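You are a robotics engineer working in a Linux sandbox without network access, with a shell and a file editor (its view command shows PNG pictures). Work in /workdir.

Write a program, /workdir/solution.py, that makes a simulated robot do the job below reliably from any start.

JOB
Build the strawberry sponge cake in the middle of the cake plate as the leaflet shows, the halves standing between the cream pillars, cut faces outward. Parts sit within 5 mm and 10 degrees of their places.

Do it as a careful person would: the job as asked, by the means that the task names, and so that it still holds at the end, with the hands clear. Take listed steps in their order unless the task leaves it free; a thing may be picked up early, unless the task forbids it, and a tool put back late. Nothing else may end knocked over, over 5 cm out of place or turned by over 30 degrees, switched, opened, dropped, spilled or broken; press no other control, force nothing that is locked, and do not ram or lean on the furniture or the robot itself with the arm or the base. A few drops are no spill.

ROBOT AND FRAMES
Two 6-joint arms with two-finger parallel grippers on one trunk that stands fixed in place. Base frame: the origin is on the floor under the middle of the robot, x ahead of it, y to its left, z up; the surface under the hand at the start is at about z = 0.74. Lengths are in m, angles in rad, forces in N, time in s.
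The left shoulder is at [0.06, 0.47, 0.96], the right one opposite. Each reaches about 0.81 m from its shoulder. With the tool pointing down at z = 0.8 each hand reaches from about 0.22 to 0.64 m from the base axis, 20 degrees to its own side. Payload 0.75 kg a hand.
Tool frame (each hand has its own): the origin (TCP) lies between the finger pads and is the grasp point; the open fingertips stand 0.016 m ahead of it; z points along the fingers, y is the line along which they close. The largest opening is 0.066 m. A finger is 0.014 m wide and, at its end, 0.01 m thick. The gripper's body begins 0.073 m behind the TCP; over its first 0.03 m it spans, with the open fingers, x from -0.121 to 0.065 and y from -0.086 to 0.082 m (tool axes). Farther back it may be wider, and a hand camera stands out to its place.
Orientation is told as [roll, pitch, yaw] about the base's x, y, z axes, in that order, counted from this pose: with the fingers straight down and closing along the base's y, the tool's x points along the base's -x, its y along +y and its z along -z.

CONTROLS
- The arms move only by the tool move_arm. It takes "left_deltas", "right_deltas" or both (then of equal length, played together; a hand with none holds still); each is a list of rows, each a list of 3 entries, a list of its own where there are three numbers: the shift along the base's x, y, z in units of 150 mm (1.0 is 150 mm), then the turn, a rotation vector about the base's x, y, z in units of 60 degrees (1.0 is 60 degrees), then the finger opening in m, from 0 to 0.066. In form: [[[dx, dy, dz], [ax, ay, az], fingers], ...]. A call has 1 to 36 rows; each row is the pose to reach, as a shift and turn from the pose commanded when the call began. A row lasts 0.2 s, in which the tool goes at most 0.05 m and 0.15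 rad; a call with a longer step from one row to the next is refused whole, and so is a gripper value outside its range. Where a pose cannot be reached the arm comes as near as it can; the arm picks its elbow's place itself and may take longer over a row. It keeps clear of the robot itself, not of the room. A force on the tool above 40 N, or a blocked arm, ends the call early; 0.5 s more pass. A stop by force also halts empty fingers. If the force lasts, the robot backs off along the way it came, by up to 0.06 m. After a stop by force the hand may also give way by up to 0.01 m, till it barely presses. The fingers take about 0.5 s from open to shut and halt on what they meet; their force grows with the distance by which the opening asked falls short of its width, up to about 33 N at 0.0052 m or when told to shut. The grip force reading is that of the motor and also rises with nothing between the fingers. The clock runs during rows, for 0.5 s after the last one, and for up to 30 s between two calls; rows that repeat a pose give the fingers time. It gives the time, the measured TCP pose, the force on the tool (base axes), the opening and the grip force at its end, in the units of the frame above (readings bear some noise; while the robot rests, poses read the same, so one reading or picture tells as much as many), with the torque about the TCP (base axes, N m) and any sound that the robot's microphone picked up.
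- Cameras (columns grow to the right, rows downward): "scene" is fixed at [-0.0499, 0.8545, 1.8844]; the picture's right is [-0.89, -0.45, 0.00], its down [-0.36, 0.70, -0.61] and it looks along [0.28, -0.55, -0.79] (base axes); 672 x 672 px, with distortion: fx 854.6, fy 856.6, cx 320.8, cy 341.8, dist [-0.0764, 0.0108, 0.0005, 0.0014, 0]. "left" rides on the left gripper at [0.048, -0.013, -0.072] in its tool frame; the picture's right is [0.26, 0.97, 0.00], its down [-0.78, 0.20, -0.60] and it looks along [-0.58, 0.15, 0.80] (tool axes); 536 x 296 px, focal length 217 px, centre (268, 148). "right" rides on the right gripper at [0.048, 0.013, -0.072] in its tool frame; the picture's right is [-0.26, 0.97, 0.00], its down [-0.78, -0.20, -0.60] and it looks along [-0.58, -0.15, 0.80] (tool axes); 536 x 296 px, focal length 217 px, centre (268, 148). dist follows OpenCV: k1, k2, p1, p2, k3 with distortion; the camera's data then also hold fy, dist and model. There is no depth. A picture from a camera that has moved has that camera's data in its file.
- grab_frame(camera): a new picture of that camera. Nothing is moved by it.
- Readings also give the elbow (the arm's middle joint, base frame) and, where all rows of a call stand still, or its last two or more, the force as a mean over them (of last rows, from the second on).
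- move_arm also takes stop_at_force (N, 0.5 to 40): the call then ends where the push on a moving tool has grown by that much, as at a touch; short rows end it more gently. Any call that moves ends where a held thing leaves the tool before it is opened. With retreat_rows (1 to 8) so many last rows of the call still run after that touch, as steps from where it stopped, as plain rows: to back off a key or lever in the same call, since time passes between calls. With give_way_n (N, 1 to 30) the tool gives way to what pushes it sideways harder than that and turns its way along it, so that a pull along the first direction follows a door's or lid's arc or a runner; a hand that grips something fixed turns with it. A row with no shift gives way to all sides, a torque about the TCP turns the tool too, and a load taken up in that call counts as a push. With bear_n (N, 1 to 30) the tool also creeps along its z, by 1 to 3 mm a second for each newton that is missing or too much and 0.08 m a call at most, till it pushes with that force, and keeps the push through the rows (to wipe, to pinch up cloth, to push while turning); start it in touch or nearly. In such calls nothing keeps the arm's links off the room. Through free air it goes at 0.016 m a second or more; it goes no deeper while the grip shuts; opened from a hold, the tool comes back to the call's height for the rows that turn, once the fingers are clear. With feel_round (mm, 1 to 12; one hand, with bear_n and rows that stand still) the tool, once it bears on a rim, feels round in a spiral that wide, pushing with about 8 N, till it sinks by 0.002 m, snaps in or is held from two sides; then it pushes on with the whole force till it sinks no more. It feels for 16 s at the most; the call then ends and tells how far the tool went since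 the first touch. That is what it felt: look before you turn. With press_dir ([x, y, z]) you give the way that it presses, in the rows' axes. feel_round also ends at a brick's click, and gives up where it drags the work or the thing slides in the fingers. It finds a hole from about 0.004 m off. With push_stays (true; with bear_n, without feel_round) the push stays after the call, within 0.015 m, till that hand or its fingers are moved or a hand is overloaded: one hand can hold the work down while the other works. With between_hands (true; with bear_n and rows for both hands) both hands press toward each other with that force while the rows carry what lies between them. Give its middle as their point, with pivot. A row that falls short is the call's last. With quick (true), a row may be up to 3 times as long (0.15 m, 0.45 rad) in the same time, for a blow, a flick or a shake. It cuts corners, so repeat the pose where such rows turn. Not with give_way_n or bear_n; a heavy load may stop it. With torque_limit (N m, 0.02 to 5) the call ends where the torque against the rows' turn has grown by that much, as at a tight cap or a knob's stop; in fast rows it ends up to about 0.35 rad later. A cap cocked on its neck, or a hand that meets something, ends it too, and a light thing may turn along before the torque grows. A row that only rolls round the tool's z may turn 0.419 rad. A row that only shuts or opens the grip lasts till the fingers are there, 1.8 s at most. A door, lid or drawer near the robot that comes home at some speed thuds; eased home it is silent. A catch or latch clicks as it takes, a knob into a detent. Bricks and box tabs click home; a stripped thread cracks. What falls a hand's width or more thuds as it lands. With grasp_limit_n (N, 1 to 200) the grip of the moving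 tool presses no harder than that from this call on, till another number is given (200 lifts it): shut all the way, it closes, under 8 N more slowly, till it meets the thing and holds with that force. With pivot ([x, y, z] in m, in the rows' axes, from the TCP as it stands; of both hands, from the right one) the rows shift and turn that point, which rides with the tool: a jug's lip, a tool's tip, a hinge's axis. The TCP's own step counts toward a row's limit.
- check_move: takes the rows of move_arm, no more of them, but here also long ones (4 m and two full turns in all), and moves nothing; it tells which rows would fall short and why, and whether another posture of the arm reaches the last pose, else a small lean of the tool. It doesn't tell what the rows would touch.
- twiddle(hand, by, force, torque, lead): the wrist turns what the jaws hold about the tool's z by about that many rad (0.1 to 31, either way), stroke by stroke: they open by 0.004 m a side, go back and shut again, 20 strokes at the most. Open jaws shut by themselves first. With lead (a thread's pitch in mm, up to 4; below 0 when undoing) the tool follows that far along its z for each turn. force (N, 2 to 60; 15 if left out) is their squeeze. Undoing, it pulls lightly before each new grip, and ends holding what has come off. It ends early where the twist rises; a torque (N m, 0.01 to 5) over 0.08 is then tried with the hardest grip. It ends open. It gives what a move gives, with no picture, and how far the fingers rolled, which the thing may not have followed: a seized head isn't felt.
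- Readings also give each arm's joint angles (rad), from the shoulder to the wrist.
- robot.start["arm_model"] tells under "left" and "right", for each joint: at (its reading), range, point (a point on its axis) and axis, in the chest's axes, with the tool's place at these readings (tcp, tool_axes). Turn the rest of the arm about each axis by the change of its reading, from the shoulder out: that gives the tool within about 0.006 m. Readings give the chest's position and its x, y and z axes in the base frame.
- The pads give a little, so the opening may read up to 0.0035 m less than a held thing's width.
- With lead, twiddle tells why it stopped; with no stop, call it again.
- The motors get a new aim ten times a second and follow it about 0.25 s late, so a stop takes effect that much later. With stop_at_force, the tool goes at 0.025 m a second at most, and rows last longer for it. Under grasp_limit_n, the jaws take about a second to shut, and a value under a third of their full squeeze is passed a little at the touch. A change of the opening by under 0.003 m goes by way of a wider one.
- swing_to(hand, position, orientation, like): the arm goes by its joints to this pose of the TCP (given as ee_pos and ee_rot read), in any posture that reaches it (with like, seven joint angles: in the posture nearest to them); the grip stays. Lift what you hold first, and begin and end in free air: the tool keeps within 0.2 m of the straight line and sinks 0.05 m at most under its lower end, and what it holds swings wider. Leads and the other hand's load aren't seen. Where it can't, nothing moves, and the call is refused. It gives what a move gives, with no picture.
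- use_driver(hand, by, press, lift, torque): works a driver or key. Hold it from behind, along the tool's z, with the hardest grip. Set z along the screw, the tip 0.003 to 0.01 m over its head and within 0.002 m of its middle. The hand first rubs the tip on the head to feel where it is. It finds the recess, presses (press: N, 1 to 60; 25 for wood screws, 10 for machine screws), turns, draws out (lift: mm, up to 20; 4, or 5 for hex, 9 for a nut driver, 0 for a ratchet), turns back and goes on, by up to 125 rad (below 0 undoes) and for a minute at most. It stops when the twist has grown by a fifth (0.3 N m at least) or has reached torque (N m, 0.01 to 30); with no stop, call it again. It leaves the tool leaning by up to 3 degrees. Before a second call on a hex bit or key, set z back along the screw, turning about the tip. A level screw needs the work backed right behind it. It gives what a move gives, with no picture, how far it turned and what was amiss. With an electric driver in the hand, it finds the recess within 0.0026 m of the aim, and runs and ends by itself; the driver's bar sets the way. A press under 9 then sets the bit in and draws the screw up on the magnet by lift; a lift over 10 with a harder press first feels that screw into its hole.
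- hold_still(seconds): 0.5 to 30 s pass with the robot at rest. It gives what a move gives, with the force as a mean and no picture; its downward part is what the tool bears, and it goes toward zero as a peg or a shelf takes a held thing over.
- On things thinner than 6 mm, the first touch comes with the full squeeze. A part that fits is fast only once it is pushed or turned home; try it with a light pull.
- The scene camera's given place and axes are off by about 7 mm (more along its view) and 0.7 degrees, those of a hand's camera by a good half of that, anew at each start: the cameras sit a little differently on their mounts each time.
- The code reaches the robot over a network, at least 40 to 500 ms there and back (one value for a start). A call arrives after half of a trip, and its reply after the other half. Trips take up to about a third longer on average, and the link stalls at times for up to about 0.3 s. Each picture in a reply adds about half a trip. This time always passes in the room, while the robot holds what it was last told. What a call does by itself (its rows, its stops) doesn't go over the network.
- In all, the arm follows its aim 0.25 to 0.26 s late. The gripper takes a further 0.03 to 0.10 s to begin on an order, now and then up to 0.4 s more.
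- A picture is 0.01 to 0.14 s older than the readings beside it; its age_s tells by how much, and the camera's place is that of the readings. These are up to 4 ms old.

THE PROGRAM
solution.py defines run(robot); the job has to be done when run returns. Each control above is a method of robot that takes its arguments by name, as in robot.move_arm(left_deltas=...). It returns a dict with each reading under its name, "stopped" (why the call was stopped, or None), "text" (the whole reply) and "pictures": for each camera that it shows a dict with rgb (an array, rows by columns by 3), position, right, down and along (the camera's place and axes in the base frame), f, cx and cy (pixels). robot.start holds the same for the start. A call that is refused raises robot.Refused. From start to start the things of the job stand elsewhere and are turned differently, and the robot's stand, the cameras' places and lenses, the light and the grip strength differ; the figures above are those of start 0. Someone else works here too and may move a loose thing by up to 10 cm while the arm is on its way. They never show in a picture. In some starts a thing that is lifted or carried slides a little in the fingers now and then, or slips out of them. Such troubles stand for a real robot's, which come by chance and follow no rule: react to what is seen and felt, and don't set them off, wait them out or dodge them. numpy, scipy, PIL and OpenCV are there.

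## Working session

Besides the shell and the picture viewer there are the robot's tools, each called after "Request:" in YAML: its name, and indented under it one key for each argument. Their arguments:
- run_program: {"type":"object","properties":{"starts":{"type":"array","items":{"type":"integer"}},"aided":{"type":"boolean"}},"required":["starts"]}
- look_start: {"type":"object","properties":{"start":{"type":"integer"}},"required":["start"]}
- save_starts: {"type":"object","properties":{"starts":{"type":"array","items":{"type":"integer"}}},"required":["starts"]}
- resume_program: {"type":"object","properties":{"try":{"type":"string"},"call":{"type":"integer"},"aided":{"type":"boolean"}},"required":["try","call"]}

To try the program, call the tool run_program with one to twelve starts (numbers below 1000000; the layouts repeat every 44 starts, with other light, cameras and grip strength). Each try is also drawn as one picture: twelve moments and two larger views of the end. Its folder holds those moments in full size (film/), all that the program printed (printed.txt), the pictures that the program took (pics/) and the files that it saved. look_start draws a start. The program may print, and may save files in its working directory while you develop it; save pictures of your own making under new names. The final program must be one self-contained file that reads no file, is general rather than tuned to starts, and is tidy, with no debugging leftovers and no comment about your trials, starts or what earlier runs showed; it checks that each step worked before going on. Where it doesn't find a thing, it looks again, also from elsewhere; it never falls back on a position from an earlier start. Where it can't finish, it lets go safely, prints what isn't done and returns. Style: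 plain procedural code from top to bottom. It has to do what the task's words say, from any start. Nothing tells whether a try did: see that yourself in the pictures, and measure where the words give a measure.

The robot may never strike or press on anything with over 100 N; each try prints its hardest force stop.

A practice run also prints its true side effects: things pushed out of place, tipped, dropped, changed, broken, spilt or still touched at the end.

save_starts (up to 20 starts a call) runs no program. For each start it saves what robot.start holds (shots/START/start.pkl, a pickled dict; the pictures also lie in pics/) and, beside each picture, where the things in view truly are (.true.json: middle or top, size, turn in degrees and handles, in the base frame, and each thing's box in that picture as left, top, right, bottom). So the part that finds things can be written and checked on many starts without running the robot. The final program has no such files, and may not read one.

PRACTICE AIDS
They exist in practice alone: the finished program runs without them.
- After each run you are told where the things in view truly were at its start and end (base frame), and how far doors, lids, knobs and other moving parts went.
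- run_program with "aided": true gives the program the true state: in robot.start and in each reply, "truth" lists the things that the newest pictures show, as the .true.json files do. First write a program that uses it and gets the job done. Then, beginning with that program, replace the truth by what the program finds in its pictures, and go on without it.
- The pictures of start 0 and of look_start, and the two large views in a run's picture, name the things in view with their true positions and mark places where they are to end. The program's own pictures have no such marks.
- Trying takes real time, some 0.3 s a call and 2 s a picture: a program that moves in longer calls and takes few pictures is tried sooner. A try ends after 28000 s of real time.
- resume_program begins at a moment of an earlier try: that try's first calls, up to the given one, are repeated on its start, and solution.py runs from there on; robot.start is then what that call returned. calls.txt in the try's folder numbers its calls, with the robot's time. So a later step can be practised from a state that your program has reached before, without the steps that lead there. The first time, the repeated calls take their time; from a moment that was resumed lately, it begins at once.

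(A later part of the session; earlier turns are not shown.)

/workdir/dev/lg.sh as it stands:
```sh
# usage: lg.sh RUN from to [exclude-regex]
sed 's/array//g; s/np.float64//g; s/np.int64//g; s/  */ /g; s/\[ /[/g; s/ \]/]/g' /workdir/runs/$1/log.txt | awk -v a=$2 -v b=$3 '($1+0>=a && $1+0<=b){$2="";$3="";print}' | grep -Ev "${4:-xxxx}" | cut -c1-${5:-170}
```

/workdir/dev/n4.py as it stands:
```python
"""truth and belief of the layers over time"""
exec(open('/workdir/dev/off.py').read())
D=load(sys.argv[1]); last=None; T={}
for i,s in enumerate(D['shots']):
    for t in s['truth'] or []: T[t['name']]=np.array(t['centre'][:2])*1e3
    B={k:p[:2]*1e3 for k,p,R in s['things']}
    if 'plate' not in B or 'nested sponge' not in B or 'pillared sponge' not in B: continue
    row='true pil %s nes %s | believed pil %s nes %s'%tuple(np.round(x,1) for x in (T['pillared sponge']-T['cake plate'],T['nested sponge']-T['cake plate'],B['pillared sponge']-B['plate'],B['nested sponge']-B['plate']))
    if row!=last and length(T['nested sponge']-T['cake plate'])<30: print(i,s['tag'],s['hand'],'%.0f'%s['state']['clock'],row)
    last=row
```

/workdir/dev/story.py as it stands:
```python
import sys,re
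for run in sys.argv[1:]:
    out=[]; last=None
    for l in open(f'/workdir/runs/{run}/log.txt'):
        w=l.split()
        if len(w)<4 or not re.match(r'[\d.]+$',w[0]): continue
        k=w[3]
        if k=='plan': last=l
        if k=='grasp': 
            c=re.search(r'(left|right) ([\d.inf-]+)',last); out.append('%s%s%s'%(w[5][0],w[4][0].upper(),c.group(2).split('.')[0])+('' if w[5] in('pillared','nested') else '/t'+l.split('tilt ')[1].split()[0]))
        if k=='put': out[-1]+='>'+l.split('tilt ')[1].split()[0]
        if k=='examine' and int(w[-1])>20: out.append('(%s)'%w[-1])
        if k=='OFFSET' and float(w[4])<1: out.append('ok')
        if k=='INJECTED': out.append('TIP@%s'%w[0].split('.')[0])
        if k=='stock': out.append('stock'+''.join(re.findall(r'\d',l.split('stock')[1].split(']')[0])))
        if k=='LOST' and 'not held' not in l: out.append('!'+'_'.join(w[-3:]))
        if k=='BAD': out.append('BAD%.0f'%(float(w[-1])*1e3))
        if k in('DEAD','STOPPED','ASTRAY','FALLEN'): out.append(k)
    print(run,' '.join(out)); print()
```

Request:
run_program:
  starts: [139,141,147,176,184,189,190,199,201,204,205,208]
  aided: true

```text
start 139: the program ran to its end; ended at 1157 s after 622 calls; force stops 0; side effects: none; picture: runs/025_start139/film.png
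truly, at the start (base frame, m): cake plate middle [0.451, -0.015, 0.745], turned 0.0 degrees; pillared sponge middle [0.573, 0.305, 0.806], turned -92.0 degrees; nested sponge middle [0.585, -0.295, 0.797], turned -90.0 degrees; strawberry half middle [0.377, 0.226, 0.76], turned 146.0 degrees; strawberry half middle [0.369, 0.431, 0.76], turned -59.0 degrees; strawberry half middle [0.518, 0.188, 0.76], turned 8.0 degrees; strawberry half middle [0.421, 0.302, 0.76], turned 23.0 degrees; strawberry half middle [0.35, 0.51, 0.756], turned -119.0 degrees; strawberry half middle [0.594, 0.033, 0.756], turned 164.0 degrees; hulled strawberry middle [0.386, -0.388, 0.76], turned -91.0 degrees; hulled strawberry middle [0.385, -0.324, 0.76], turned -43.0 degrees; hulled strawberry middle [0.385, -0.258, 0.76], turned 4.0 degrees; hulled strawberry middle [0.451, -0.39, 0.76], turned 51.0 degrees; hulled strawberry middle [0.446, -0.308, 0.76], turned -160.0 degrees; hulled strawberry middle [0.451, -0.258, 0.76], turned 145.0 degrees; flower pick middle [0.469, 0.209, 0.787], turned -92.0 degrees
truly, at the end (base frame, m): cake plate middle [0.451, -0.015, 0.745], turned 0.0 degrees; pillared sponge middle [0.45, -0.014, 0.782], turned 91.0 degrees; nested sponge middle [0.449, -0.014, 0.837], turned -89.0 degrees; strawberry half middle [0.396, -0.046, 0.796], turned -150.0 degrees; hulled strawberry middle [0.421, -0.064, 0.86], turned -91.0 degrees; hulled strawberry middle [0.421, 0.033, 0.86], turned -43.0 degrees; hulled strawberry middle [0.48, -0.062, 0.86], turned 4.0 degrees; hulled strawberry middle [0.392, -0.014, 0.86], turned 51.0 degrees; hulled strawberry middle [0.476, 0.034, 0.86], turned 171.0 degrees; hulled strawberry middle [0.505, -0.014, 0.86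], turned 115.0 degrees; flower pick middle [0.449, -0.015, 0.831], turned -97.0 degrees; sugar rose middle [0.448, -0.016, 0.873], turned -2.0 degrees; filling tray middle [0.498, 0.308, 0.757], turned -92.0 degrees; topping tray middle [0.51, -0.295, 0.757], turned -90.0 degrees

start 141: the program ran to its end; ended at 1302 s after 751 calls; force stops 0; side effects: none; picture: runs/025_start141/film.png
truly, at the start (base frame, m): cake plate middle [0.498, 0.092, 0.745], turned 1.0 degrees; pillared sponge middle [0.585, 0.365, 0.806], turned -90.0 degrees; nested sponge middle [0.572, -0.236, 0.797], turned -86.0 degrees; strawberry half middle [0.36, 0.568, 0.756], turned -48.0 degrees; strawberry half middle [0.398, 0.313, 0.76], turned 18.0 degrees; strawberry half middle [0.536, 0.545, 0.756], turned 69.0 degrees; strawberry half middle [0.316, 0.307, 0.756], turned -89.0 degrees; strawberry half middle [0.362, 0.457, 0.76], turned 168.0 degrees; strawberry half middle [0.477, 0.551, 0.756], turned 176.0 degrees; hulled strawberry middle [0.378, -0.343, 0.76], turned -86.0 degrees; hulled strawberry middle [0.374, -0.277, 0.76], turned -39.0 degrees; hulled strawberry middle [0.37, -0.211, 0.76], turned 8.0 degrees; hulled strawberry middle [0.444, -0.339, 0.76], turned 55.0 degrees; hulled strawberry middle [0.44, -0.273, 0.76], turned 102.0 degrees; hulled strawberry middle [0.436, -0.208, 0.76], turned 149.0 degrees; flower pick middle [0.484, 0.266, 0.787], turned -90.0 degrees
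truly, at the end (base frame, m): cake plate middle [0.498, 0.092, 0.745], turned 1.0 degrees; pillared sponge middle [0.497, 0.093, 0.782], turned 30.0 degrees; nested sponge middle [0.499, 0.092, 0.837], turned -90.0 degrees; strawberry half middle [0.445, 0.125, 0.796], turned 150.0 degrees; strawberry half middle [0.553, 0.122, 0.796], turned 30.0 degrees; strawberry half middle [0.5, 0.156, 0.796], turned 89.0 degrees; hulled strawberry middle [0.556, 0.09, 0.86], turned -73.0 degrees; hulled strawberry middle [0.528, 0.141, 0.86], turned -41.0 degrees; hulled strawberry middle [0.471, 0.139, 0.86], turned -127.0 degrees; hulled strawberry middle [0.526, 0.042, 0.86], turned 25.0 degrees; hulled strawberry middle [0.47, 0.043, 0.86], turned 85.0 degrees; hulled strawberry middle [0.443, 0.094, 0.86], turned 59.0 degrees; flower pick middle [0.499, 0.092, 0.831], turned -93.0 degrees; sugar rose middle [0.5, 0.092, 0.873], turned -80.0 degrees; filling tray middle [0.51, 0.365, 0.757], turned -90.0 degrees

start 147: the program ran to its end; ended at 1450 s after 855 calls; force stops 1, the hardest at 40 N; side effects: none; picture: runs/025_start147/film.png
truly, at the start (base frame, m): cake plate middle [0.626, 0.067, 0.745], turned 13.0 degrees; pillared sponge middle [0.671, 0.364, 0.806], turned -91.0 degrees; nested sponge middle [0.675, -0.254, 0.797], turned -91.0 degrees; strawberry half middle [0.46, 0.516, 0.756], turned -95.0 degrees; strawberry half middle [0.461, 0.437, 0.76], turned -36.0 degrees; strawberry half middle [0.491, 0.247, 0.76], turned -144.0 degrees; strawberry half middle [0.644, 0.492, 0.76], turned 93.0 degrees; strawberry half middle [0.527, 0.41, 0.76], turned 134.0 degrees; strawberry half middle [0.54, 0.343, 0.76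], turned 88.0 degrees; hulled strawberry middle [0.473, -0.344, 0.76], turned -91.0 degrees; hulled strawberry middle [0.475, -0.278, 0.76], turned -44.0 degrees; hulled strawberry middle [0.476, -0.212, 0.76], turned 3.0 degrees; hulled strawberry middle [0.539, -0.346, 0.76], turned 50.0 degrees; hulled strawberry middle [0.558, -0.281, 0.76], turned -165.0 degrees; hulled strawberry middle [0.558, -0.209, 0.76], turned -103.0 degrees; flower pick middle [0.569, 0.265, 0.787], turned -91.0 degrees
truly, at the end (base frame, m): cake plate middle [0.626, 0.067, 0.745], turned 13.0 degrees; pillared sponge middle [0.628, 0.068, 0.782], turned 90.0 degrees; nested sponge middle [0.628, 0.068, 0.837], turned -90.0 degrees; strawberry half middle [0.63, 0.132, 0.796], turned 91.0 degrees; strawberry half middle [0.575, 0.099, 0.796], turned 150.0 degrees; hulled strawberry middle [0.599, 0.117, 0.86], turned -91.0 degrees; hulled strawberry middle [0.655, 0.117, 0.86], turned -14.0 degrees; hulled strawberry middle [0.571, 0.069, 0.86], turned 63.0 degrees; hulled strawberry middle [0.654, 0.018, 0.86], turned 20.0 degrees; hulled strawberry middle [0.599, 0.018, 0.86], turned 165.0 degrees; hulled strawberry middle [0.684, 0.066, 0.86], turned -44.0 degrees; flower pick middle [0.629, 0.068, 0.831], turned -74.0 degrees; sugar rose middle [0.628, 0.068, 0.873], turned -46.0 degrees

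start 176: the program ran to its end; ended at 1119 s after 652 calls; force stops 0; side effects: none; picture: runs/025_start176/film.png
truly, at the start (base frame, m): cake plate middle [0.454, 0.0, 0.745], turned -1.0 degrees; pillared sponge middle [0.585, 0.365, 0.806], turned -90.0 degrees; nested sponge middle [0.566, -0.278, 0.797], turned -89.0 degrees; strawberry half middle [0.595, 0.255, 0.76], turned 47.0 degrees; strawberry half middle [0.504, 0.477, 0.76], turned -90.0 degrees; strawberry half middle [0.324, 0.446, 0.756], turned 178.0 degrees; strawberry half middle [0.339, 0.516, 0.756], turned -61.0 degrees; strawberry half middle [0.318, 0.353, 0.756], turned 126.0 degrees; strawberry half middle [0.404, 0.465, 0.76], turned -169.0 degrees; hulled strawberry middle [0.367, -0.376, 0.76], turned -89.0 degrees; hulled strawberry middle [0.366, -0.31, 0.76], turned -42.0 degrees; hulled strawberry middle [0.365, -0.244, 0.76], turned 5.0 degrees; hulled strawberry middle [0.433, -0.375, 0.76], turned 52.0 degrees; hulled strawberry middle [0.432, -0.309, 0.76], turned 99.0 degrees; hulled strawberry middle [0.431, -0.243, 0.76], turned 146.0 degrees; flower pick middle [0.484, 0.266, 0.787], turned -90.0 degrees
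truly, at the end (base frame, m): cake plate middle [0.454, 0.0, 0.745], turned -1.0 degrees; pillared sponge middle [0.455, 0.0, 0.782], turned 90.0 degrees; nested sponge middle [0.454, 0.0, 0.837], turned -89.0 degrees; strawberry half middle [0.454, 0.064, 0.796], turned 90.0 degrees; strawberry half middle [0.401, 0.033, 0.796], turned 151.0 degrees; hulled strawberry middle [0.481, 0.049, 0.86], turned -134.0 degrees; hulled strawberry middle [0.427, -0.048, 0.86], turned -42.0 degrees; hulled strawberry middle [0.425, 0.05, 0.86], turned 5.0 degrees; hulled strawberry middle [0.4, 0.0, 0.86], turned 53.0 degrees; hulled strawberry middle [0.484, -0.047, 0.86], turned 99.0 degrees; hulled strawberry middle [0.51, 0.002, 0.86], turned 117.0 degrees; flower pick middle [0.454, 0.001, 0.831], turned -91.0 degrees; sugar rose middle [0.453, 0.0, 0.873], turned 133.0 degrees; filling tray middle [0.51, 0.365, 0.757], turned -90.0 degrees; topping tray middle [0.491, -0.279, 0.757], turned -89.0 degrees

start 184: the program ran to its end; ended at 1149 s after 665 calls; force stops 0; side effects: none; picture: runs/025_start184/film.png
truly, at the start (base frame, m): cake plate middle [0.483, -0.058, 0.745], turned 3.0 degrees; pillared sponge middle [0.585, 0.215, 0.806], turned -90.0 degrees; nested sponge middle [0.568, -0.369, 0.797], turned -89.0 degrees; strawberry half middle [0.528, 0.375, 0.756], turned 96.0 degrees; strawberry half middle [0.422, 0.282, 0.76], turned 72.0 degrees; strawberry half middle [0.318, 0.131, 0.756], turned -172.0 degrees; strawberry half middle [0.442, 0.109, 0.76], turned 129.0 degrees; strawberry half middle [0.494, 0.322, 0.76], turned -84.0 degrees; strawberry half middle [0.561, 0.333, 0.76], turned 68.0 degrees; hulled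 strawberry middle [0.369, -0.466, 0.76], turned -89.0 degrees; hulled strawberry middle [0.369, -0.4, 0.76], turned -42.0 degrees; hulled strawberry middle [0.368, -0.334, 0.76], turned 5.0 degrees; hulled strawberry middle [0.435, -0.465, 0.76], turned 52.0 degrees; hulled strawberry middle [0.435, -0.399, 0.76], turned 99.0 degrees; hulled strawberry middle [0.434, -0.333, 0.76], turned 146.0 degrees; flower pick middle [0.484, 0.116, 0.787], turned -90.0 degrees
truly, at the end (base frame, m): cake plate middle [0.483, -0.058, 0.745], turned 3.0 degrees; pillared sponge middle [0.483, -0.058, 0.782], turned 89.0 degrees; nested sponge middle [0.484, -0.058, 0.837], turned -90.0 degrees; strawberry half middle [0.483, 0.003, 0.796], turned 89.0 degrees; strawberry half middle [0.484, -0.12, 0.796], turned -91.0 degrees; strawberry half middle [0.431, -0.025, 0.796], turned 150.0 degrees; hulled strawberry middle [0.456, -0.106, 0.86], turned -89.0 degrees; hulled strawberry middle [0.429, -0.056, 0.86], turned -43.0 degrees; hulled strawberry middle [0.512, -0.108, 0.86], turned 5.0 degrees; hulled strawberry middle [0.456, -0.011, 0.86], turned 51.0 degrees; hulled strawberry middle [0.541, -0.059, 0.86], turned 84.0 degrees; hulled strawberry middle [0.513, -0.009, 0.86], turned 116.0 degrees; flower pick middle [0.483, -0.058, 0.831], turned -85.0 degrees; sugar rose middle [0.483, -0.058, 0.873], turned 96.0 degrees; topping tray middle [0.493, -0.37, 0.757], turned -89.0 degrees

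start 189: the program ran to its end; ended at 1402 s after 788 calls; force stops 0; side effects: none; picture: runs/025_start189/film.png
truly, at the start (base frame, m): cake plate middle [0.462, 0.049, 0.745], turned 0.0 degrees; pillared sponge middle [0.585, 0.315, 0.806], turned -90.0 degrees; nested sponge middle [0.585, -0.295, 0.797], turned -90.0 degrees; strawberry half middle [0.437, 0.209, 0.76], turned 79.0 degrees; strawberry half middle [0.459, 0.427, 0.76], turned 176.0 degrees; strawberry half middle [0.579, 0.48, 0.756], turned -87.0 degrees; strawberry half middle [0.605, 0.137, 0.756], turned 0.0 degrees; strawberry half middle [0.423, 0.26, 0.76], turned 136.0 degrees; strawberry half middle [0.389, 0.409, 0.76], turned -156.0 degrees; hulled strawberry middle [0.385, -0.39, 0.76], turned -90.0 degrees; hulled strawberry middle [0.385, -0.324, 0.76], turned -43.0 degrees; hulled strawberry middle [0.385, -0.258, 0.76], turned 4.0 degrees; hulled strawberry middle [0.451, -0.39, 0.76], turned 51.0 degrees; hulled strawberry middle [0.451, -0.324, 0.76], turned 98.0 degrees; hulled strawberry middle [0.452, -0.241, 0.76], turned -125.0 degrees; flower pick middle [0.484, 0.216, 0.787], turned -90.0 degrees
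truly, at the end (base frame, m): cake plate middle [0.462, 0.049, 0.745], turned 0.0 degrees; pillared sponge middle [0.464, 0.044, 0.782], turned 31.0 degrees; nested sponge middle [0.463, 0.041, 0.837], turned -89.0 degrees; strawberry half middle [0.409, 0.074, 0.796], turned 151.0 degrees; strawberry half middle [0.464, 0.106, 0.796], turned 91.0 degrees; hulled strawberry middle [0.435, 0.087, 0.86], turned -89.0 degrees; hulled strawberry middle [0.408, 0.04, 0.86], turned -57.0 degrees; hulled strawberry middle [0.489, 0.09, 0.86], turned -37.0 degrees; hulled strawberry middle [0.435, -0.008, 0.86], turned 51.0 degrees; hulled strawberry middle [0.519, 0.041, 0.86], turned 68.0 degrees; hulled strawberry middle [0.493, -0.007, 0.86], turned -139.0 degrees; flower pick middle [0.463, 0.041, 0.831], turned -90.0 degrees; sugar rose middle [0.462, 0.038, 0.873], turned 100.0 degrees; filling tray middle [0.51, 0.315, 0.757], turned -90.0 degrees; topping tray middle [0.51, -0.295, 0.757], turned -90.0 degrees

start 190: the program ran to its end; ended at 1256 s after 719 calls; force stops 0; side effects: none; picture: runs/025_start190/film.png
truly, at the start (base frame, m): cake plate middle [0.566, -0.002, 0.745], turned -6.0 degrees; pillared sponge middle [0.685, 0.315, 0.806], turned -90.0 degrees; nested sponge middle [0.682, -0.287, 0.797], turned -91.0 degrees; strawberry half middle [0.414, 0.239, 0.756], turned 40.0 degrees; strawberry half middle [0.487, 0.381, 0.76], turned -102.0 degrees; strawberry half middle [0.444, 0.504, 0.756], turned 69.0 degrees; strawberry half middle [0.421, 0.425, 0.756], turned 65.0 degrees; strawberry half middle [0.505, 0.209, 0.76], turned -174.0 degrees; strawberry half middle [0.71, 0.193, 0.76], turned 135.0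 degrees; hulled strawberry middle [0.48, -0.378, 0.76], turned -91.0 degrees; hulled strawberry middle [0.481, -0.312, 0.76], turned -44.0 degrees; hulled strawberry middle [0.482, -0.246, 0.76], turned 3.0 degrees; hulled strawberry middle [0.546, -0.38, 0.76], turned 50.0 degrees; hulled strawberry middle [0.547, -0.314, 0.76], turned 97.0 degrees; hulled strawberry middle [0.548, -0.248, 0.76], turned 144.0 degrees; flower pick middle [0.584, 0.216, 0.787], turned -90.0 degrees
truly, at the end (base frame, m): cake plate middle [0.566, -0.002, 0.745], turned -6.0 degrees; pillared sponge middle [0.568, -0.002, 0.782], turned 90.0 degrees; nested sponge middle [0.567, -0.003, 0.837], turned -91.0 degrees; hulled strawberry middle [0.54, -0.05, 0.86], turned -106.0 degrees; hulled strawberry middle [0.596, 0.045, 0.86], turned 45.0 degrees; hulled strawberry middle [0.624, -0.003, 0.86], turned 63.0 degrees; hulled strawberry middle [0.54, 0.047, 0.86], turned -11.0 degrees; hulled strawberry middle [0.512, -0.003, 0.86], turned 96.0 degrees; hulled strawberry middle [0.595, -0.051, 0.86], turned 143.0 degrees; sugar rose middle [0.566, -0.003, 0.873], turned -31.0 degrees

start 199: the program ran to its end; ended at 1831 s after 943 calls; force stops 0; side effects: none; picture: runs/025_start199/film.png
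truly, at the start (base frame, m): cake plate middle [0.547, -0.083, 0.745], turned 2.0 degrees; pillared sponge middle [0.585, 0.265, 0.806], turned -90.0 degrees; nested sponge middle [0.569, -0.355, 0.797], turned -89.0 degrees; strawberry half middle [0.32, 0.264, 0.756], turned -14.0 degrees; strawberry half middle [0.387, 0.182, 0.76], turned -141.0 degrees; strawberry half middle [0.315, 0.2, 0.756], turned 14.0 degrees; strawberry half middle [0.451, 0.141, 0.76], turned 166.0 degrees; strawberry half middle [0.381, 0.444, 0.756], turned -155.0 degrees; strawberry half middle [0.427, 0.448, 0.756], turned 130.0 degrees; hulled strawberry middle [0.371, -0.454, 0.76], turned -89.0 degrees; hulled strawberry middle [0.37, -0.388, 0.76], turned -42.0 degrees; hulled strawberry middle [0.368, -0.322, 0.76], turned 5.0 degrees; hulled strawberry middle [0.434, -0.441, 0.76], turned -45.0 degrees; hulled strawberry middle [0.436, -0.387, 0.76], turned 99.0 degrees; hulled strawberry middle [0.434, -0.321, 0.76], turned 146.0 degrees; flower pick middle [0.484, 0.165, 0.787], turned -90.0 degrees
truly, at the end (base frame, m): cake plate middle [0.547, -0.083, 0.745], turned 2.0 degrees; pillared sponge middle [0.549, -0.083, 0.782], turned -30.0 degrees; nested sponge middle [0.548, -0.082, 0.837], turned -90.0 degrees; strawberry half middle [0.549, -0.021, 0.796], turned 89.0 degrees; strawberry half middle [0.494, -0.051, 0.796], turned 149.0 degrees; hulled strawberry middle [0.493, -0.083, 0.86], turned -88.0 degrees; hulled strawberry middle [0.52, -0.13, 0.86], turned -42.0 degrees; hulled strawberry middle [0.576, -0.13, 0.86], turned -25.0 degrees; hulled strawberry middle [0.52, -0.033, 0.86], turned -45.0 degrees; hulled strawberry middle [0.604, -0.083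, 0.86], turned 85.0 degrees; hulled strawberry middle [0.576, -0.034, 0.86], turned 117.0 degrees; flower pick middle [0.548, -0.083, 0.831], turned 143.0 degrees; sugar rose middle [0.548, -0.082, 0.873], turned 107.0 degrees; topping tray middle [0.494, -0.357, 0.757], turned -89.0 degrees

start 201: the program ran to its end; ended at 1660 s after 829 calls; force stops 1, the hardest at 40 N; side effects: none; picture: runs/025_start201/film.png
truly, at the start (base frame, m): cake plate middle [0.613, 0.052, 0.745], turned -95.0 degrees; pillared sponge middle [0.685, 0.365, 0.806], turned -90.0 degrees; nested sponge middle [0.685, -0.245, 0.797], turned -90.0 degrees; strawberry half middle [0.435, 0.543, 0.756], turned -17.0 degrees; strawberry half middle [0.416, 0.287, 0.756], turned -107.0 degrees; strawberry half middle [0.419, 0.38, 0.756], turned 129.0 degrees; strawberry half middle [0.48, 0.252, 0.76], turned 5.0 degrees; strawberry half middle [0.527, 0.254, 0.76], turned 70.0 degrees; strawberry half middle [0.626, 0.542, 0.756], turned -20.0 degrees; hulled strawberry middle [0.485, -0.34, 0.76], turned -90.0 degrees; hulled strawberry middle [0.485, -0.274, 0.76], turned -43.0 degrees; hulled strawberry middle [0.485, -0.208, 0.76], turned 4.0 degrees; hulled strawberry middle [0.551, -0.34, 0.76], turned 51.0 degrees; hulled strawberry middle [0.551, -0.274, 0.76], turned 98.0 degrees; hulled strawberry middle [0.551, -0.208, 0.76], turned 145.0 degrees; flower pick middle [0.584, 0.266, 0.787], turned -90.0 degrees
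truly, at the end (base frame, m): cake plate middle [0.613, 0.052, 0.745], turned -95.0 degrees; pillared sponge middle [0.614, 0.053, 0.782], turned 90.0 degrees; nested sponge middle [0.614, 0.053, 0.837], turned -90.0 degrees; strawberry half middle [0.614, 0.115, 0.796], turned 91.0 degrees; strawberry half middle [0.56, 0.084, 0.796], turned 151.0 degrees; strawberry half middle [0.668, 0.083, 0.796], turned 31.0 degrees; hulled strawberry middle [0.587, 0.101, 0.86], turned -90.0 degrees; hulled strawberry middle [0.643, 0.102, 0.86], turned -43.0 degrees; hulled strawberry middle [0.558, 0.053, 0.86], turned 64.0 degrees; hulled strawberry middle [0.642, 0.004, 0.86], turned 21.0 degrees; hulled strawberry middle [0.585, 0.004, 0.86], turned 54.0 degrees; hulled strawberry middle [0.67, 0.052, 0.86], turned 130.0 degrees; flower pick middle [0.613, 0.054, 0.831], turned -80.0 degrees; sugar rose middle [0.614, 0.053, 0.873], turned 102.0 degrees

start 204: the program ran to its end; ended at 1601 s after 885 calls; force stops 0; side effects: none; picture: runs/025_start204/film.png
truly, at the start (base frame, m): cake plate middle [0.605, 0.079, 0.745], turned 0.0 degrees; pillared sponge middle [0.685, 0.415, 0.806], turned -90.0 degrees; nested sponge middle [0.674, -0.238, 0.797], turned -91.0 degrees; strawberry half middle [0.508, 0.473, 0.76], turned 34.0 degrees; strawberry half middle [0.695, 0.616, 0.756], turned 162.0 degrees; strawberry half middle [0.492, 0.326, 0.76], turned -89.0 degrees; strawberry half middle [0.415, 0.371, 0.756], turned 95.0 degrees; strawberry half middle [0.494, 0.389, 0.76], turned 130.0 degrees; strawberry half middle [0.696, 0.233, 0.756], turned 133.0 degrees; hulled strawberry middle [0.472, -0.329, 0.76], turned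 -91.0 degrees; hulled strawberry middle [0.473, -0.263, 0.76], turned -44.0 degrees; hulled strawberry middle [0.475, -0.197, 0.76], turned 3.0 degrees; hulled strawberry middle [0.538, -0.331, 0.76], turned 50.0 degrees; hulled strawberry middle [0.539, -0.265, 0.76], turned 97.0 degrees; hulled strawberry middle [0.541, -0.199, 0.76], turned 144.0 degrees; flower pick middle [0.584, 0.316, 0.787], turned -90.0 degrees
truly, at the end (base frame, m): cake plate middle [0.605, 0.079, 0.745], turned 0.0 degrees; pillared sponge middle [0.607, 0.078, 0.782], turned 91.0 degrees; nested sponge middle [0.606, 0.079, 0.837], turned -89.0 degrees; hulled strawberry middle [0.55, 0.079, 0.86], turned -151.0 degrees; hulled strawberry middle [0.633, 0.128, 0.86], turned -45.0 degrees; hulled strawberry middle [0.663, 0.08, 0.86], turned -13.0 degrees; hulled strawberry middle [0.635, 0.031, 0.86], turned -10.0 degrees; hulled strawberry middle [0.577, 0.03, 0.86], turned 52.0 degrees; hulled strawberry middle [0.577, 0.126, 0.86], turned 114.0 degrees; sugar rose middle [0.606, 0.079, 0.873], turned 135.0 degrees

start 205: the program ran to its end; ended at 244 s after 128 calls; force stops 0; side effects: none; picture: runs/025_start205/film.png
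truly, at the start (base frame, m): cake plate middle [0.518, -0.119, 0.745], turned 0.0 degrees; pillared sponge middle [0.635, 0.215, 0.806], turned -90.0 degrees; nested sponge middle [0.633, -0.398, 0.797], turned -90.0 degrees; strawberry half middle [0.623, 0.107, 0.76], turned 104.0 degrees; strawberry half middle [0.391, 0.025, 0.756], turned -156.0 degrees; strawberry half middle [0.692, 0.106, 0.76], turned 130.0 degrees; strawberry half middle [0.478, 0.277, 0.76], turned 63.0 degrees; strawberry half middle [0.502, 0.193, 0.76], turned 77.0 degrees; strawberry half middle [0.423, 0.12, 0.76], turned -165.0 degrees; hulled strawberry middle [0.432, -0.492, 0.76], turned -90.0 degrees; hulled strawberry middle [0.433, -0.426, 0.76], turned -43.0 degrees; hulled strawberry middle [0.446, -0.369, 0.76], turned 101.0 degrees; hulled strawberry middle [0.498, -0.492, 0.76], turned 51.0 degrees; hulled strawberry middle [0.499, -0.426, 0.76], turned 98.0 degrees; hulled strawberry middle [0.499, -0.36, 0.76], turned 145.0 degrees; flower pick middle [0.534, 0.116, 0.787], turned -90.0 degrees
truly, at the end (base frame, m): cake plate middle [0.613, -0.112, 0.745], turned -1.0 degrees; pillared sponge middle [0.635, 0.215, 0.806], turned -90.0 degrees; nested sponge middle [0.633, -0.398, 0.797], turned -90.0 degrees; strawberry half middle [0.623, 0.107, 0.76], turned 104.0 degrees; strawberry half middle [0.391, 0.025, 0.756], turned -156.0 degrees; strawberry half middle [0.692, 0.106, 0.76], turned 130.0 degrees; strawberry half middle [0.478, 0.277, 0.76], turned 63.0 degrees; strawberry half middle [0.502, 0.193, 0.76], turned 77.0 degrees; hulled strawberry middle [0.432, -0.492, 0.76], turned -90.0 degrees; hulled strawberry middle [0.433, -0.426, 0.76],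 turned -43.0 degrees; hulled strawberry middle [0.446, -0.369, 0.76], turned 101.0 degrees; hulled strawberry middle [0.498, -0.492, 0.76], turned 51.0 degrees; hulled strawberry middle [0.499, -0.426, 0.76], turned 98.0 degrees; hulled strawberry middle [0.499, -0.36, 0.76], turned 145.0 degrees; flower pick middle [0.534, 0.116, 0.787], turned -90.0 degrees; topping tray middle [0.558, -0.397, 0.757], turned -90.0 degrees
Not done: pillared sponge, half, nested sponge, berry, pick, rose. Reason: the pillared sponge cannot be gripped and brought to its place.

start 208: the program ran to its end; ended at 1663 s after 916 calls; force stops 0; side effects: none; picture: runs/025_start208/film.png
truly, at the start (base frame, m): cake plate middle [0.535, 0.04, 0.745], turned 0.0 degrees; pillared sponge middle [0.585, 0.315, 0.806], turned -90.0 degrees; nested sponge middle [0.58, -0.266, 0.797], turned -89.0 degrees; strawberry half middle [0.323, 0.267, 0.756], turned -157.0 degrees; strawberry half middle [0.486, 0.426, 0.76], turned -121.0 degrees; strawberry half middle [0.311, 0.499, 0.756], turned 37.0 degrees; strawberry half middle [0.44, 0.503, 0.756], turned -57.0 degrees; strawberry half middle [0.462, 0.362, 0.76], turned 36.0 degrees; strawberry half middle [0.372, 0.504, 0.756], turned -147.0 degrees; hulled strawberry middle [0.382, -0.364, 0.76], turned -89.0 degrees; hulled strawberry middle [0.381, -0.298, 0.76], turned -42.0 degrees; hulled strawberry middle [0.379, -0.232, 0.76], turned 5.0 degrees; hulled strawberry middle [0.448, -0.363, 0.76], turned 52.0 degrees; hulled strawberry middle [0.447, -0.297, 0.76], turned 99.0 degrees; hulled strawberry middle [0.445, -0.231, 0.76], turned 146.0 degrees; flower pick middle [0.484, 0.216, 0.787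], turned -90.0 degrees
truly, at the end (base frame, m): cake plate middle [0.535, 0.039, 0.745], turned 0.0 degrees; pillared sponge middle [0.537, 0.039, 0.782], turned 90.0 degrees; nested sponge middle [0.58, -0.266, 0.797], turned -89.0 degrees; strawberry half middle [0.323, 0.267, 0.756], turned -157.0 degrees; strawberry half middle [0.484, 0.071, 0.796], turned 150.0 degrees; strawberry half middle [0.484, 0.008, 0.796], turned -150.0 degrees; strawberry half middle [0.591, 0.008, 0.796], turned -30.0 degrees; strawberry half middle [0.536, -0.025, 0.796], turned -90.0 degrees; strawberry half middle [0.59, 0.071, 0.796], turned 31.0 degrees; hulled strawberry middle [0.382, -0.364, 0.76], turned -89.0 degrees; hulled strawberry middle [0.381, -0.298, 0.76], turned -42.0 degrees; hulled strawberry middle [0.377, -0.019, 0.756], turned 38.0 degrees; hulled strawberry middle [0.448, -0.363, 0.76], turned 52.0 degrees; hulled strawberry middle [0.447, -0.297, 0.76], turned 99.0 degrees; hulled strawberry middle [0.445, -0.231, 0.76], turned 146.0 degrees; flower pick middle [0.484, 0.216, 0.787], turned -90.0 degrees
Not done: half, nested sponge, berry, pick, rose. Reason: the pillared sponge cannot be found.
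```

```bash
cd /workdir; python3 dev/story.py $(cd runs; ls -d 025_*); sh dev/lg.sh 025_start205 0 300 xxx 250
```

```text
025_start139 stock0000 pL0>15 ok hL0/t0>0 ok hL0/t0>0 ok hL2/t8>8 ok hR1/t0>0 ok pR-4>15 ok hL2/t0>0 ok hL2/t15>15 ok pL-2>23 ok hL8/t45>45 hL0/t0>0 ok nR0>15 ok bR1/t22>23 ok bR1/t30>30 ok bR0/t7>8 ok bR0/t7>8 ok bR1/t15>15 ok bR2/t8>8 ok pL1/t22>22 ok (88) rR1/t43>46 ok

025_start141 stock0000 pL0>8 ok hL0/t0>0 ok hL0/t0>0 ok hL0/t0>0 ok hL1/t8>8 ok pL-5>8 ok hL0/t0>0 ok hL0/t0>0 ok hL2/t8>8 ok nR2>45 ok bR2/t37>38 ok bR4/t0>0 bL1/t22>23 ok bR1/t30>30 ok bR4/t8>8 bL1/t15>15 ok bR2/t38>38 ok bR4/t0>0 bL1/t15 STOPPED ASTRAY BAD8 stock0000 (104) (112) (112) bL5/t37>75 ok pL1/t15>11 ok (64) rR1/t12>52 ok

025_start147 stock0000 (87) rL7/t23>23 (84) pL1>38 ok pL1>38 ok pL1>38 hL1/t0>0 ok hL1/t8>8 ok hL2/t15>15 ok pL-0>30 hL2/t15>15 ok pL-0>30 hL2/t15>15 ok pL-0>30 hL8/t23>23 hL2/t8>8 ok pL8>38 ok nR10 STOPPED ASTRAY>60 nL2>45 ok bR4/t60>60 ok bR6/t0>0 bL3/t52>52 ok bR2/t45>45 ok bR4/t0>0 bL1/t37>38 ok bR3/t52>52 ok bR4/t15>15 bL1/t22>23 ok pL2/t45>46 ok rL3/t22>70 ok

025_start176 stock0000 (64) rR7/t45>45 (64) pL0>15 ok hL0/t0>0 ok hL1/t0>0 ok hL1/t8>8 ok pL-2>23 ok hL1/t0>0 ok hL3/t0>0 hL0/t0>0 ok pL-2>23 ok hL3/t0>0 hL0/t0>0 ok hL1/t0>0 ok nR0>15 ok bR1/t30>30 ok bR1/t15>15 ok bR1/t37>38 ok bR0/t8>8 ok bR1/t22>23 ok bR0/t7>8 ok pL1/t22>19 ok (64) rL2/t17>49 ok

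025_start184 stock0000 pL1>30 ok pR0>8 hL0/t0>0 ok hL0/t0>0 ok hL2/t15>15 ok pR-4>15 hL1/t8>8 ok hL2/t0>0 ok pL-1>23 hL3/t8>8 ok pR0>15 ok nR0>8 ok bR1/t22>23 ok bR1/t23>23 ok bR1/t15>15 ok bR0/t8>8 ok bR0/t0>0 ok bR0/t0>0 ok pL2/t37>36 ok (64) rR0/t27>40 ok

025_start189 stock0000 pL0>8 ok hL0/t0>0 ok hL0/t0>0 ok hL0/t0>0 ok hL1/t8>8 ok pL-5>8 ok hL2/t8>8 ok hL5/t38>38 hL0/t0>0 ok nR1>30 ok bR1/t22>23 ok bR1/t38>38 ok bR1/t15>15 ok bR2/t45>45 ok bR1/t15>15 ok bR1/t37>38 ok pL1/t15>15 ok (87) rR2/t42 !round_the_rose (89) rR3/t32>55 !into_its_place stock0000 (176) rR6/t34>63 (79) rR1/t42>47 ok

025_start190 stock0000 pL1>38 ok pR1>38 hL1/t0>0 ok hL1/t8>8 ok hL2/t15>15 ok pL-0>30 hL2/t8>8 ok pL-0>30 hL2/t8>8 ok pL-1>30 hL11/t38>38 hL2/t8>8 ok pR2>38 ok nR2>38 ok bR3/t52>52 ok bR3/t52>52 ok bR1/t38>38 ok bR1/t22>23 ok bR2/t45>45 ok bR1/t22>23 ok pL2/t45>45 ok (64) rR1/t12>49 ok

025_start199 stock0000 pL6>45 pR0>23 ok hL3/t8>8 hR0/t0>0 ok hL4/t0>0 hR1/t7>8 ok hL4/t0>0 hR1/t7>8 ok pR-2>30 ok hL4/t8>8 hR1/t8>8 ok hR1/t8>8 ok hL4/t0>0 hR0/t0>0 ok pR-1>15 ok hL5/t15>15 hR1/t8>8 ok pR-1>23 ok pR0>30 ok hR2/t8>8 ok pR0>15 ok nR1>23 ok nR1>23 ok bR1/t30>30 ok bR1/t30>30 ok bR1/t23>23 ok bR1/t15>15 ok bR0/t7>8 ok bR0/t7>8 ok pL8/t38>48 (85) (85) pR3/t33>54 ok (173) rR6/t53>33 (64) rR0/t34>29 ok

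025_start201 stock0000 pL1>38 ok pL1>38 ok pL1>38 hL1/t0>0 ok hL2/t15>15 ok hL2/t15>15 ok pL-0>30 hL2/t15>15 ok pL-0>30 hL2/t15>15 ok pL-0>30 hL2/t15>15 ok pL5 STOPPED ASTRAY>38 ok nR8>52 nL2>45 ok bR3/t52>52 ok bR6/t7>8 bL3/t52>52 ok bR2/t45>45 ok bR5/t15>15 bL2/t37>38 ok bR2/t52>52 ok bR4/t22>23 bL1/t30>30 ok pL2/t45>43 ok (152) rR9/t8>63 (89) rR3/t21>67 ok

025_start204 stock0000 pL0>30 ok pL0>30 hL0/t0>0 ok hL1/t7>8 ok hL1/t8>8 ok hL2/t8>8 ok pL-1>23 hL1/t8>8 ok pL-1>15 hL5/t30>30 hL1/t8>8 ok pL-1>23 hL6/t30>30 hL1/t8>8 ok pL3>30 ok nR10>60 nL1>38 ok bR4/t60>60 ok bR5/t15>15 bL2/t45>45 ok bR2/t45>45 ok bR4/t15>15 bL1/t30>30 ok bR3/t53>52 ok bR4/t15>15 bL1/t23>23 ok pL2/t37>36 ok (151) rR12/t1>63 (87) rR4/t12>75 ok

025_start205 stock0000 (64) rR12/t52>52 (64) DEAD DEAD DEAD

025_start208 stock0100 pL0>23 ok hL0/t0>0 ok hL2/t0>0 ok hL1/t8>8 ok hL2/t15>15 ok pL-0>30 ok hL2/t8>8 ok pL-0>30 ok hL2/t8>8 ok pL-0>30 ok !half_has_moved !half_has_moved !half_has_moved !half_has_moved (90) hR15/t0>0 (90) (108) (90) !half_has_moved (108) (90) !half_has_moved (90) hR15/t0>0 hL1/t8 BAD26 DEAD DEAD DEAD

115.1   calibrate [0.5 -0.1 0.8] [6, 11]
115.1   survey [[0 0 0 30 0 0 0 28 0 0 49 24 28 0 19 73 104 121 89 81 79 0 30 83 84 98 100 105 7 20]
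[0   0 0 0 0 0 69 4 41 0 15 23 61 0 0 0 18 6 0 100 87 1 0 31 0 0 0 0]
[0   0 33 8 45 0 0 0 0 11 0 0 0 15 0 0 12 0 0 0 0 1 34 0 0 0 30 23]] [([0.1, -0. , -0. , -1.3, 0.4, 0.1]), ([0.8, 0.1, 0.1, -3.4, 1. , -0.1])]
115.1   stock [0, 0, 0, 0] 0.3472664032440561 0.7432664032440561 [('pla', ([514., -124., 740.])), ('nes', ([628., -402., 774.])), ('pil', ([633., 210., 774.])), ('ros', ([664., -119., 739.]))]
115.1   plan rose right 12.6 [664.4 -119.1 738.7] [407.4 22. 738.7] None
144.9   toppled 0.61 0.61
144.9   examine right rose 0.61 [-0.4 -0.1 -1.5] tilt 64
144.9   plan rose right 12.6 [662.1 -119.9 741.] [405.4 21.7 741.] None
150.6   confirm 0.25 [-0. -0.1 0.] 0.0
155.6   grasp right rose miss [1.2 -0.7 0.7] tilt 52 h 40 [-2.2 1.3 -1.7] [0.5 -0.4 -0.2]
169.3   put miss [-1.5 -1.7 -3.5] gap 39.6 39.6 tilt 52 [-0.1 0.3 -3.2] [0.8 -0.6 -1.2] [0.7 -0.3 0.8]
182.3   toppled 0.43 0.45
182.3   examine right rose 0.43 [-1.2 1.5 0.] tilt 64
182.3   OFFSET 31.26
182.3   MARK pillared sponge call 97
182.3   plan pillared sponge left 11.0 [633. 210.4 774.] [503.1 -104.8 750.] None
200.6   counts [6 3]
200.6   band -0.009
206.6   counts [84 86]
206.6   band -0.003
206.6   sight left [('pla', ([95.2, 7.]), (0.0))]
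214.0   counts [31 31]
214.0   band 0.103
214.0   sight left [('pil', ([-0.3, -0.1]), (-0.5))]
214.0   DEAD END the pillared sponge cannot be gripped and brought to its place
218.6   MARK pillared sponge call 116
226.6   counts [31 30]
226.6   band 0.106
226.6   sight left [('pil', ([0.3, -0.2]), (0.0))]
226.6   DEAD END the pillared sponge cannot be gripped and brought to its place
231.4   MARK pillared sponge call 122
239.4   counts [31 30]
239.4   band 0.107
239.4   sight left [('pil', ([-0.2, 0.1]), (0.0))]
239.4   DEAD END the pillared sponge cannot be gripped and brought to its place
244.3   END [('nested sponge', ([628.1, -402.5, 774.]), -1), ('pillared sponge', ([632.8, 210.1, 774.]), 0), ('plate', ([609.3, -116.8, 740.]), 0)]
```

```bash
cd /workdir; python3 dev/n4.py 025_start189; sh dev/lg.sh 025_start189 1180 1500 "counts|band|review" 200
```

```text
118 after nested sponge right 682 true pil [1. 0.] nes [-1.  0.] | believed pil [0.8 0.1] nes [0.4 0.1]
120 nested sponge left 695 true pil [1. 0.] nes [-1.  0.] | believed pil [0.8 0.1] nes [-1.2  0.6]
122 nested sponge left 700 true pil [1. 0.] nes [-1.  0.] | believed pil [0.8 0.1] nes [-1.   0.7]
124 berry right 715 true pil [1. 0.] nes [-1.  0.] | believed pil [0.8 0.1] nes [-1.1  0.7]
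126 berry right 722 true pil [1. 0.] nes [-1.  0.] | believed pil [0.8 0.1] nes [-1.2  0.5]
158 pick left 987 true pil [1. 0.] nes [-1.  0.] | believed pil [0.8 0.1] nes [-1.3  0.2]
160 pick left 994 true pil [1. 0.] nes [-1.  0.] | believed pil [0.8 0.1] nes [-1.2  0.7]
169 rose right 1060 true pil [1. 0.] nes [-1.  0.] | believed pil [0.8 0.1] nes [-1.  -0.1]
177 rose held right 1126 true pil [ 2. -5.] nes [ 1. -8.] | believed pil [0.8 0.1] nes [-1.  -0.1]
197 rose held left 1215 true pil [ 2. -5.] nes [ 1. -8.] | believed pil [ 1.  -3.2] nes [ 0.6 -6.7]
199 rose right 1236 true pil [ 2. -5.] nes [ 1. -8.] | believed pil [0.8 0.1] nes [ 0.8 -7.9]
206 rose right 1297 true pil [ 2. -5.] nes [ 1. -8.] | believed pil [0.8 0.1] nes [ 0.5 -8.8]
213 after rose right 1346 true pil [ 2. -5.] nes [ 1. -8.] | believed pil [0.8 0.1] nes [ 0.4 -8.6]
1217.8   sight left [('pla', ([-0.2, -0.]), (-0.0)), ('pil', ([1. , -2.9]), (120.0)), ('nes', ([1.5, -7.8]), (1.5))]
1217.8   stock [0, 0, 0, 0]
1217.8   plan rose right 6.7 [423. -272.9 803.2] [398.3 -414.8 765.2] None
1240.2   toppled 0.15 0.37
1240.2   examine right rose 0.37 [-0.6 0.2 -0.6] tilt 176
1240.2   plan rose right 6.8 [421.4 -269.8 802.5] [398.3 -414.8 765.2] None
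1249.8   confirm 0.29 [-0. 0.1 0.] 0.0
1254.6   grasp right rose miss [-0.1 -0.4 0.6] tilt 34 h 39 [0.7 -0.6 1.] [-0. -0.5 -0.5]
1270.3   put miss [-0.8 -0.1 -0.3] gap 40.1 40.1 tilt 63 [-0.3 0.9 0.8] [0.1 0.9 0.1] [0.1 -0.4 -1.6]
1281.3   toppled 0.39 0.48
1281.3   examine right rose 0.48 [-0.8 3.7 -5.] tilt 79
1281.3   OFFSET 27.16
1281.3   plan rose right 1.0 [396.6 -410.2 753.7] [459.1 38.7 843.5] None
1289.7   sight right [('pla', ([0.2, -0.1]), (-0.0)), ('pil', ([0., 0.]), (120.0)), ('nes', ([-0.1, -1.]), (0.3))]
1289.7   plan rose right 1.0 [396.6 -410.2 753.7] [459. 37.7 843.5] None
1296.7   confirm 0.25 [0. 0.2 0.] 0.0
1301.7   grasp right rose miss [-1.2 -2. 0.5] tilt 42 h 52 [0.4 0.2 -0.4] [-0.1 -0.7 -0.6]
1318.2   stem 0.37 was 0.12 2 head [-2.8 0.1 -1.9] turn [-4.5 9.1 -4.] tip [-3.8 -5.3 3.9]
1325.2   put miss [0.3 -0.1 -2.2] gap 39.8 39.7 tilt 47 [-1.7 -1. 4.4] [-0.2 -1.6 -3.7] [1.8 0.5 -0.5]
1335.8   examine right rose 0.55 [-0.4 -2.2 0.8] tilt 0
1335.8   OFFSET 0.15
1335.8   MARK berry call 753
1343.7   sight right [('pla', ([0.1, 0.2]), (-0.0)), ('pil', ([0., 0.]), (120.0)), ('nes', ([0. , 0.3]), (0.5))]
1348.2   toppled 0.37 0.52
1348.2   other 0.52 0.52 0.9988705983147546
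1348.2   examine right berry 0.52 [-0.4 0.3 0.] tilt 0
1354.3   toppled 0.34 0.46
1354.3   other 0.42 0.34 -0.37018083135128665
1354.3   examine right berry 0.42 [0.3 0.9 0.] tilt 0
1361.0   toppled 0.35 0.42
1361.0   other 0.40 0.35 -0.17824605564949209
1361.0   examine right berry 0.40 [0.6 0.9 0.] tilt 0
1370.1   toppled 0.36 0.52
1370.1   other 0.51 0.52 0.9358372379880512
1370.1   examine right berry 0.51 [-0.5 1.1 0.] tilt 0
1383.7   toppled 0.31 0.49
1383.7   other 0.48 0.49 0.9998137608468131
1383.7   examine right berry 0.48 [-1.3 1.5 0.] tilt 0
1393.6   toppled 0.31 0.41
1393.6   other 0.40 0.31 -0.37018083135128665
1393.6   examine right berry 0.40 [-1.4 0.5 0.] tilt 0
1393.6   in place [('berry', ['0.16', '0.29', '0.33', '0.31', '0.53', '0.19']), ('pick', ['0.12']), ('rose', ['0.15'])]
1401.4   END [('half', ([520. , 83.5, 780.]), 30), ('half', ([461.1, 115.7, 780.]), 91), ('half', ([397. , 11.3, 780.]), -151), ('half', ([458.8, -20.6, 780.]), -93), ('half', ([520.5, 12.7, 780.]), -
```

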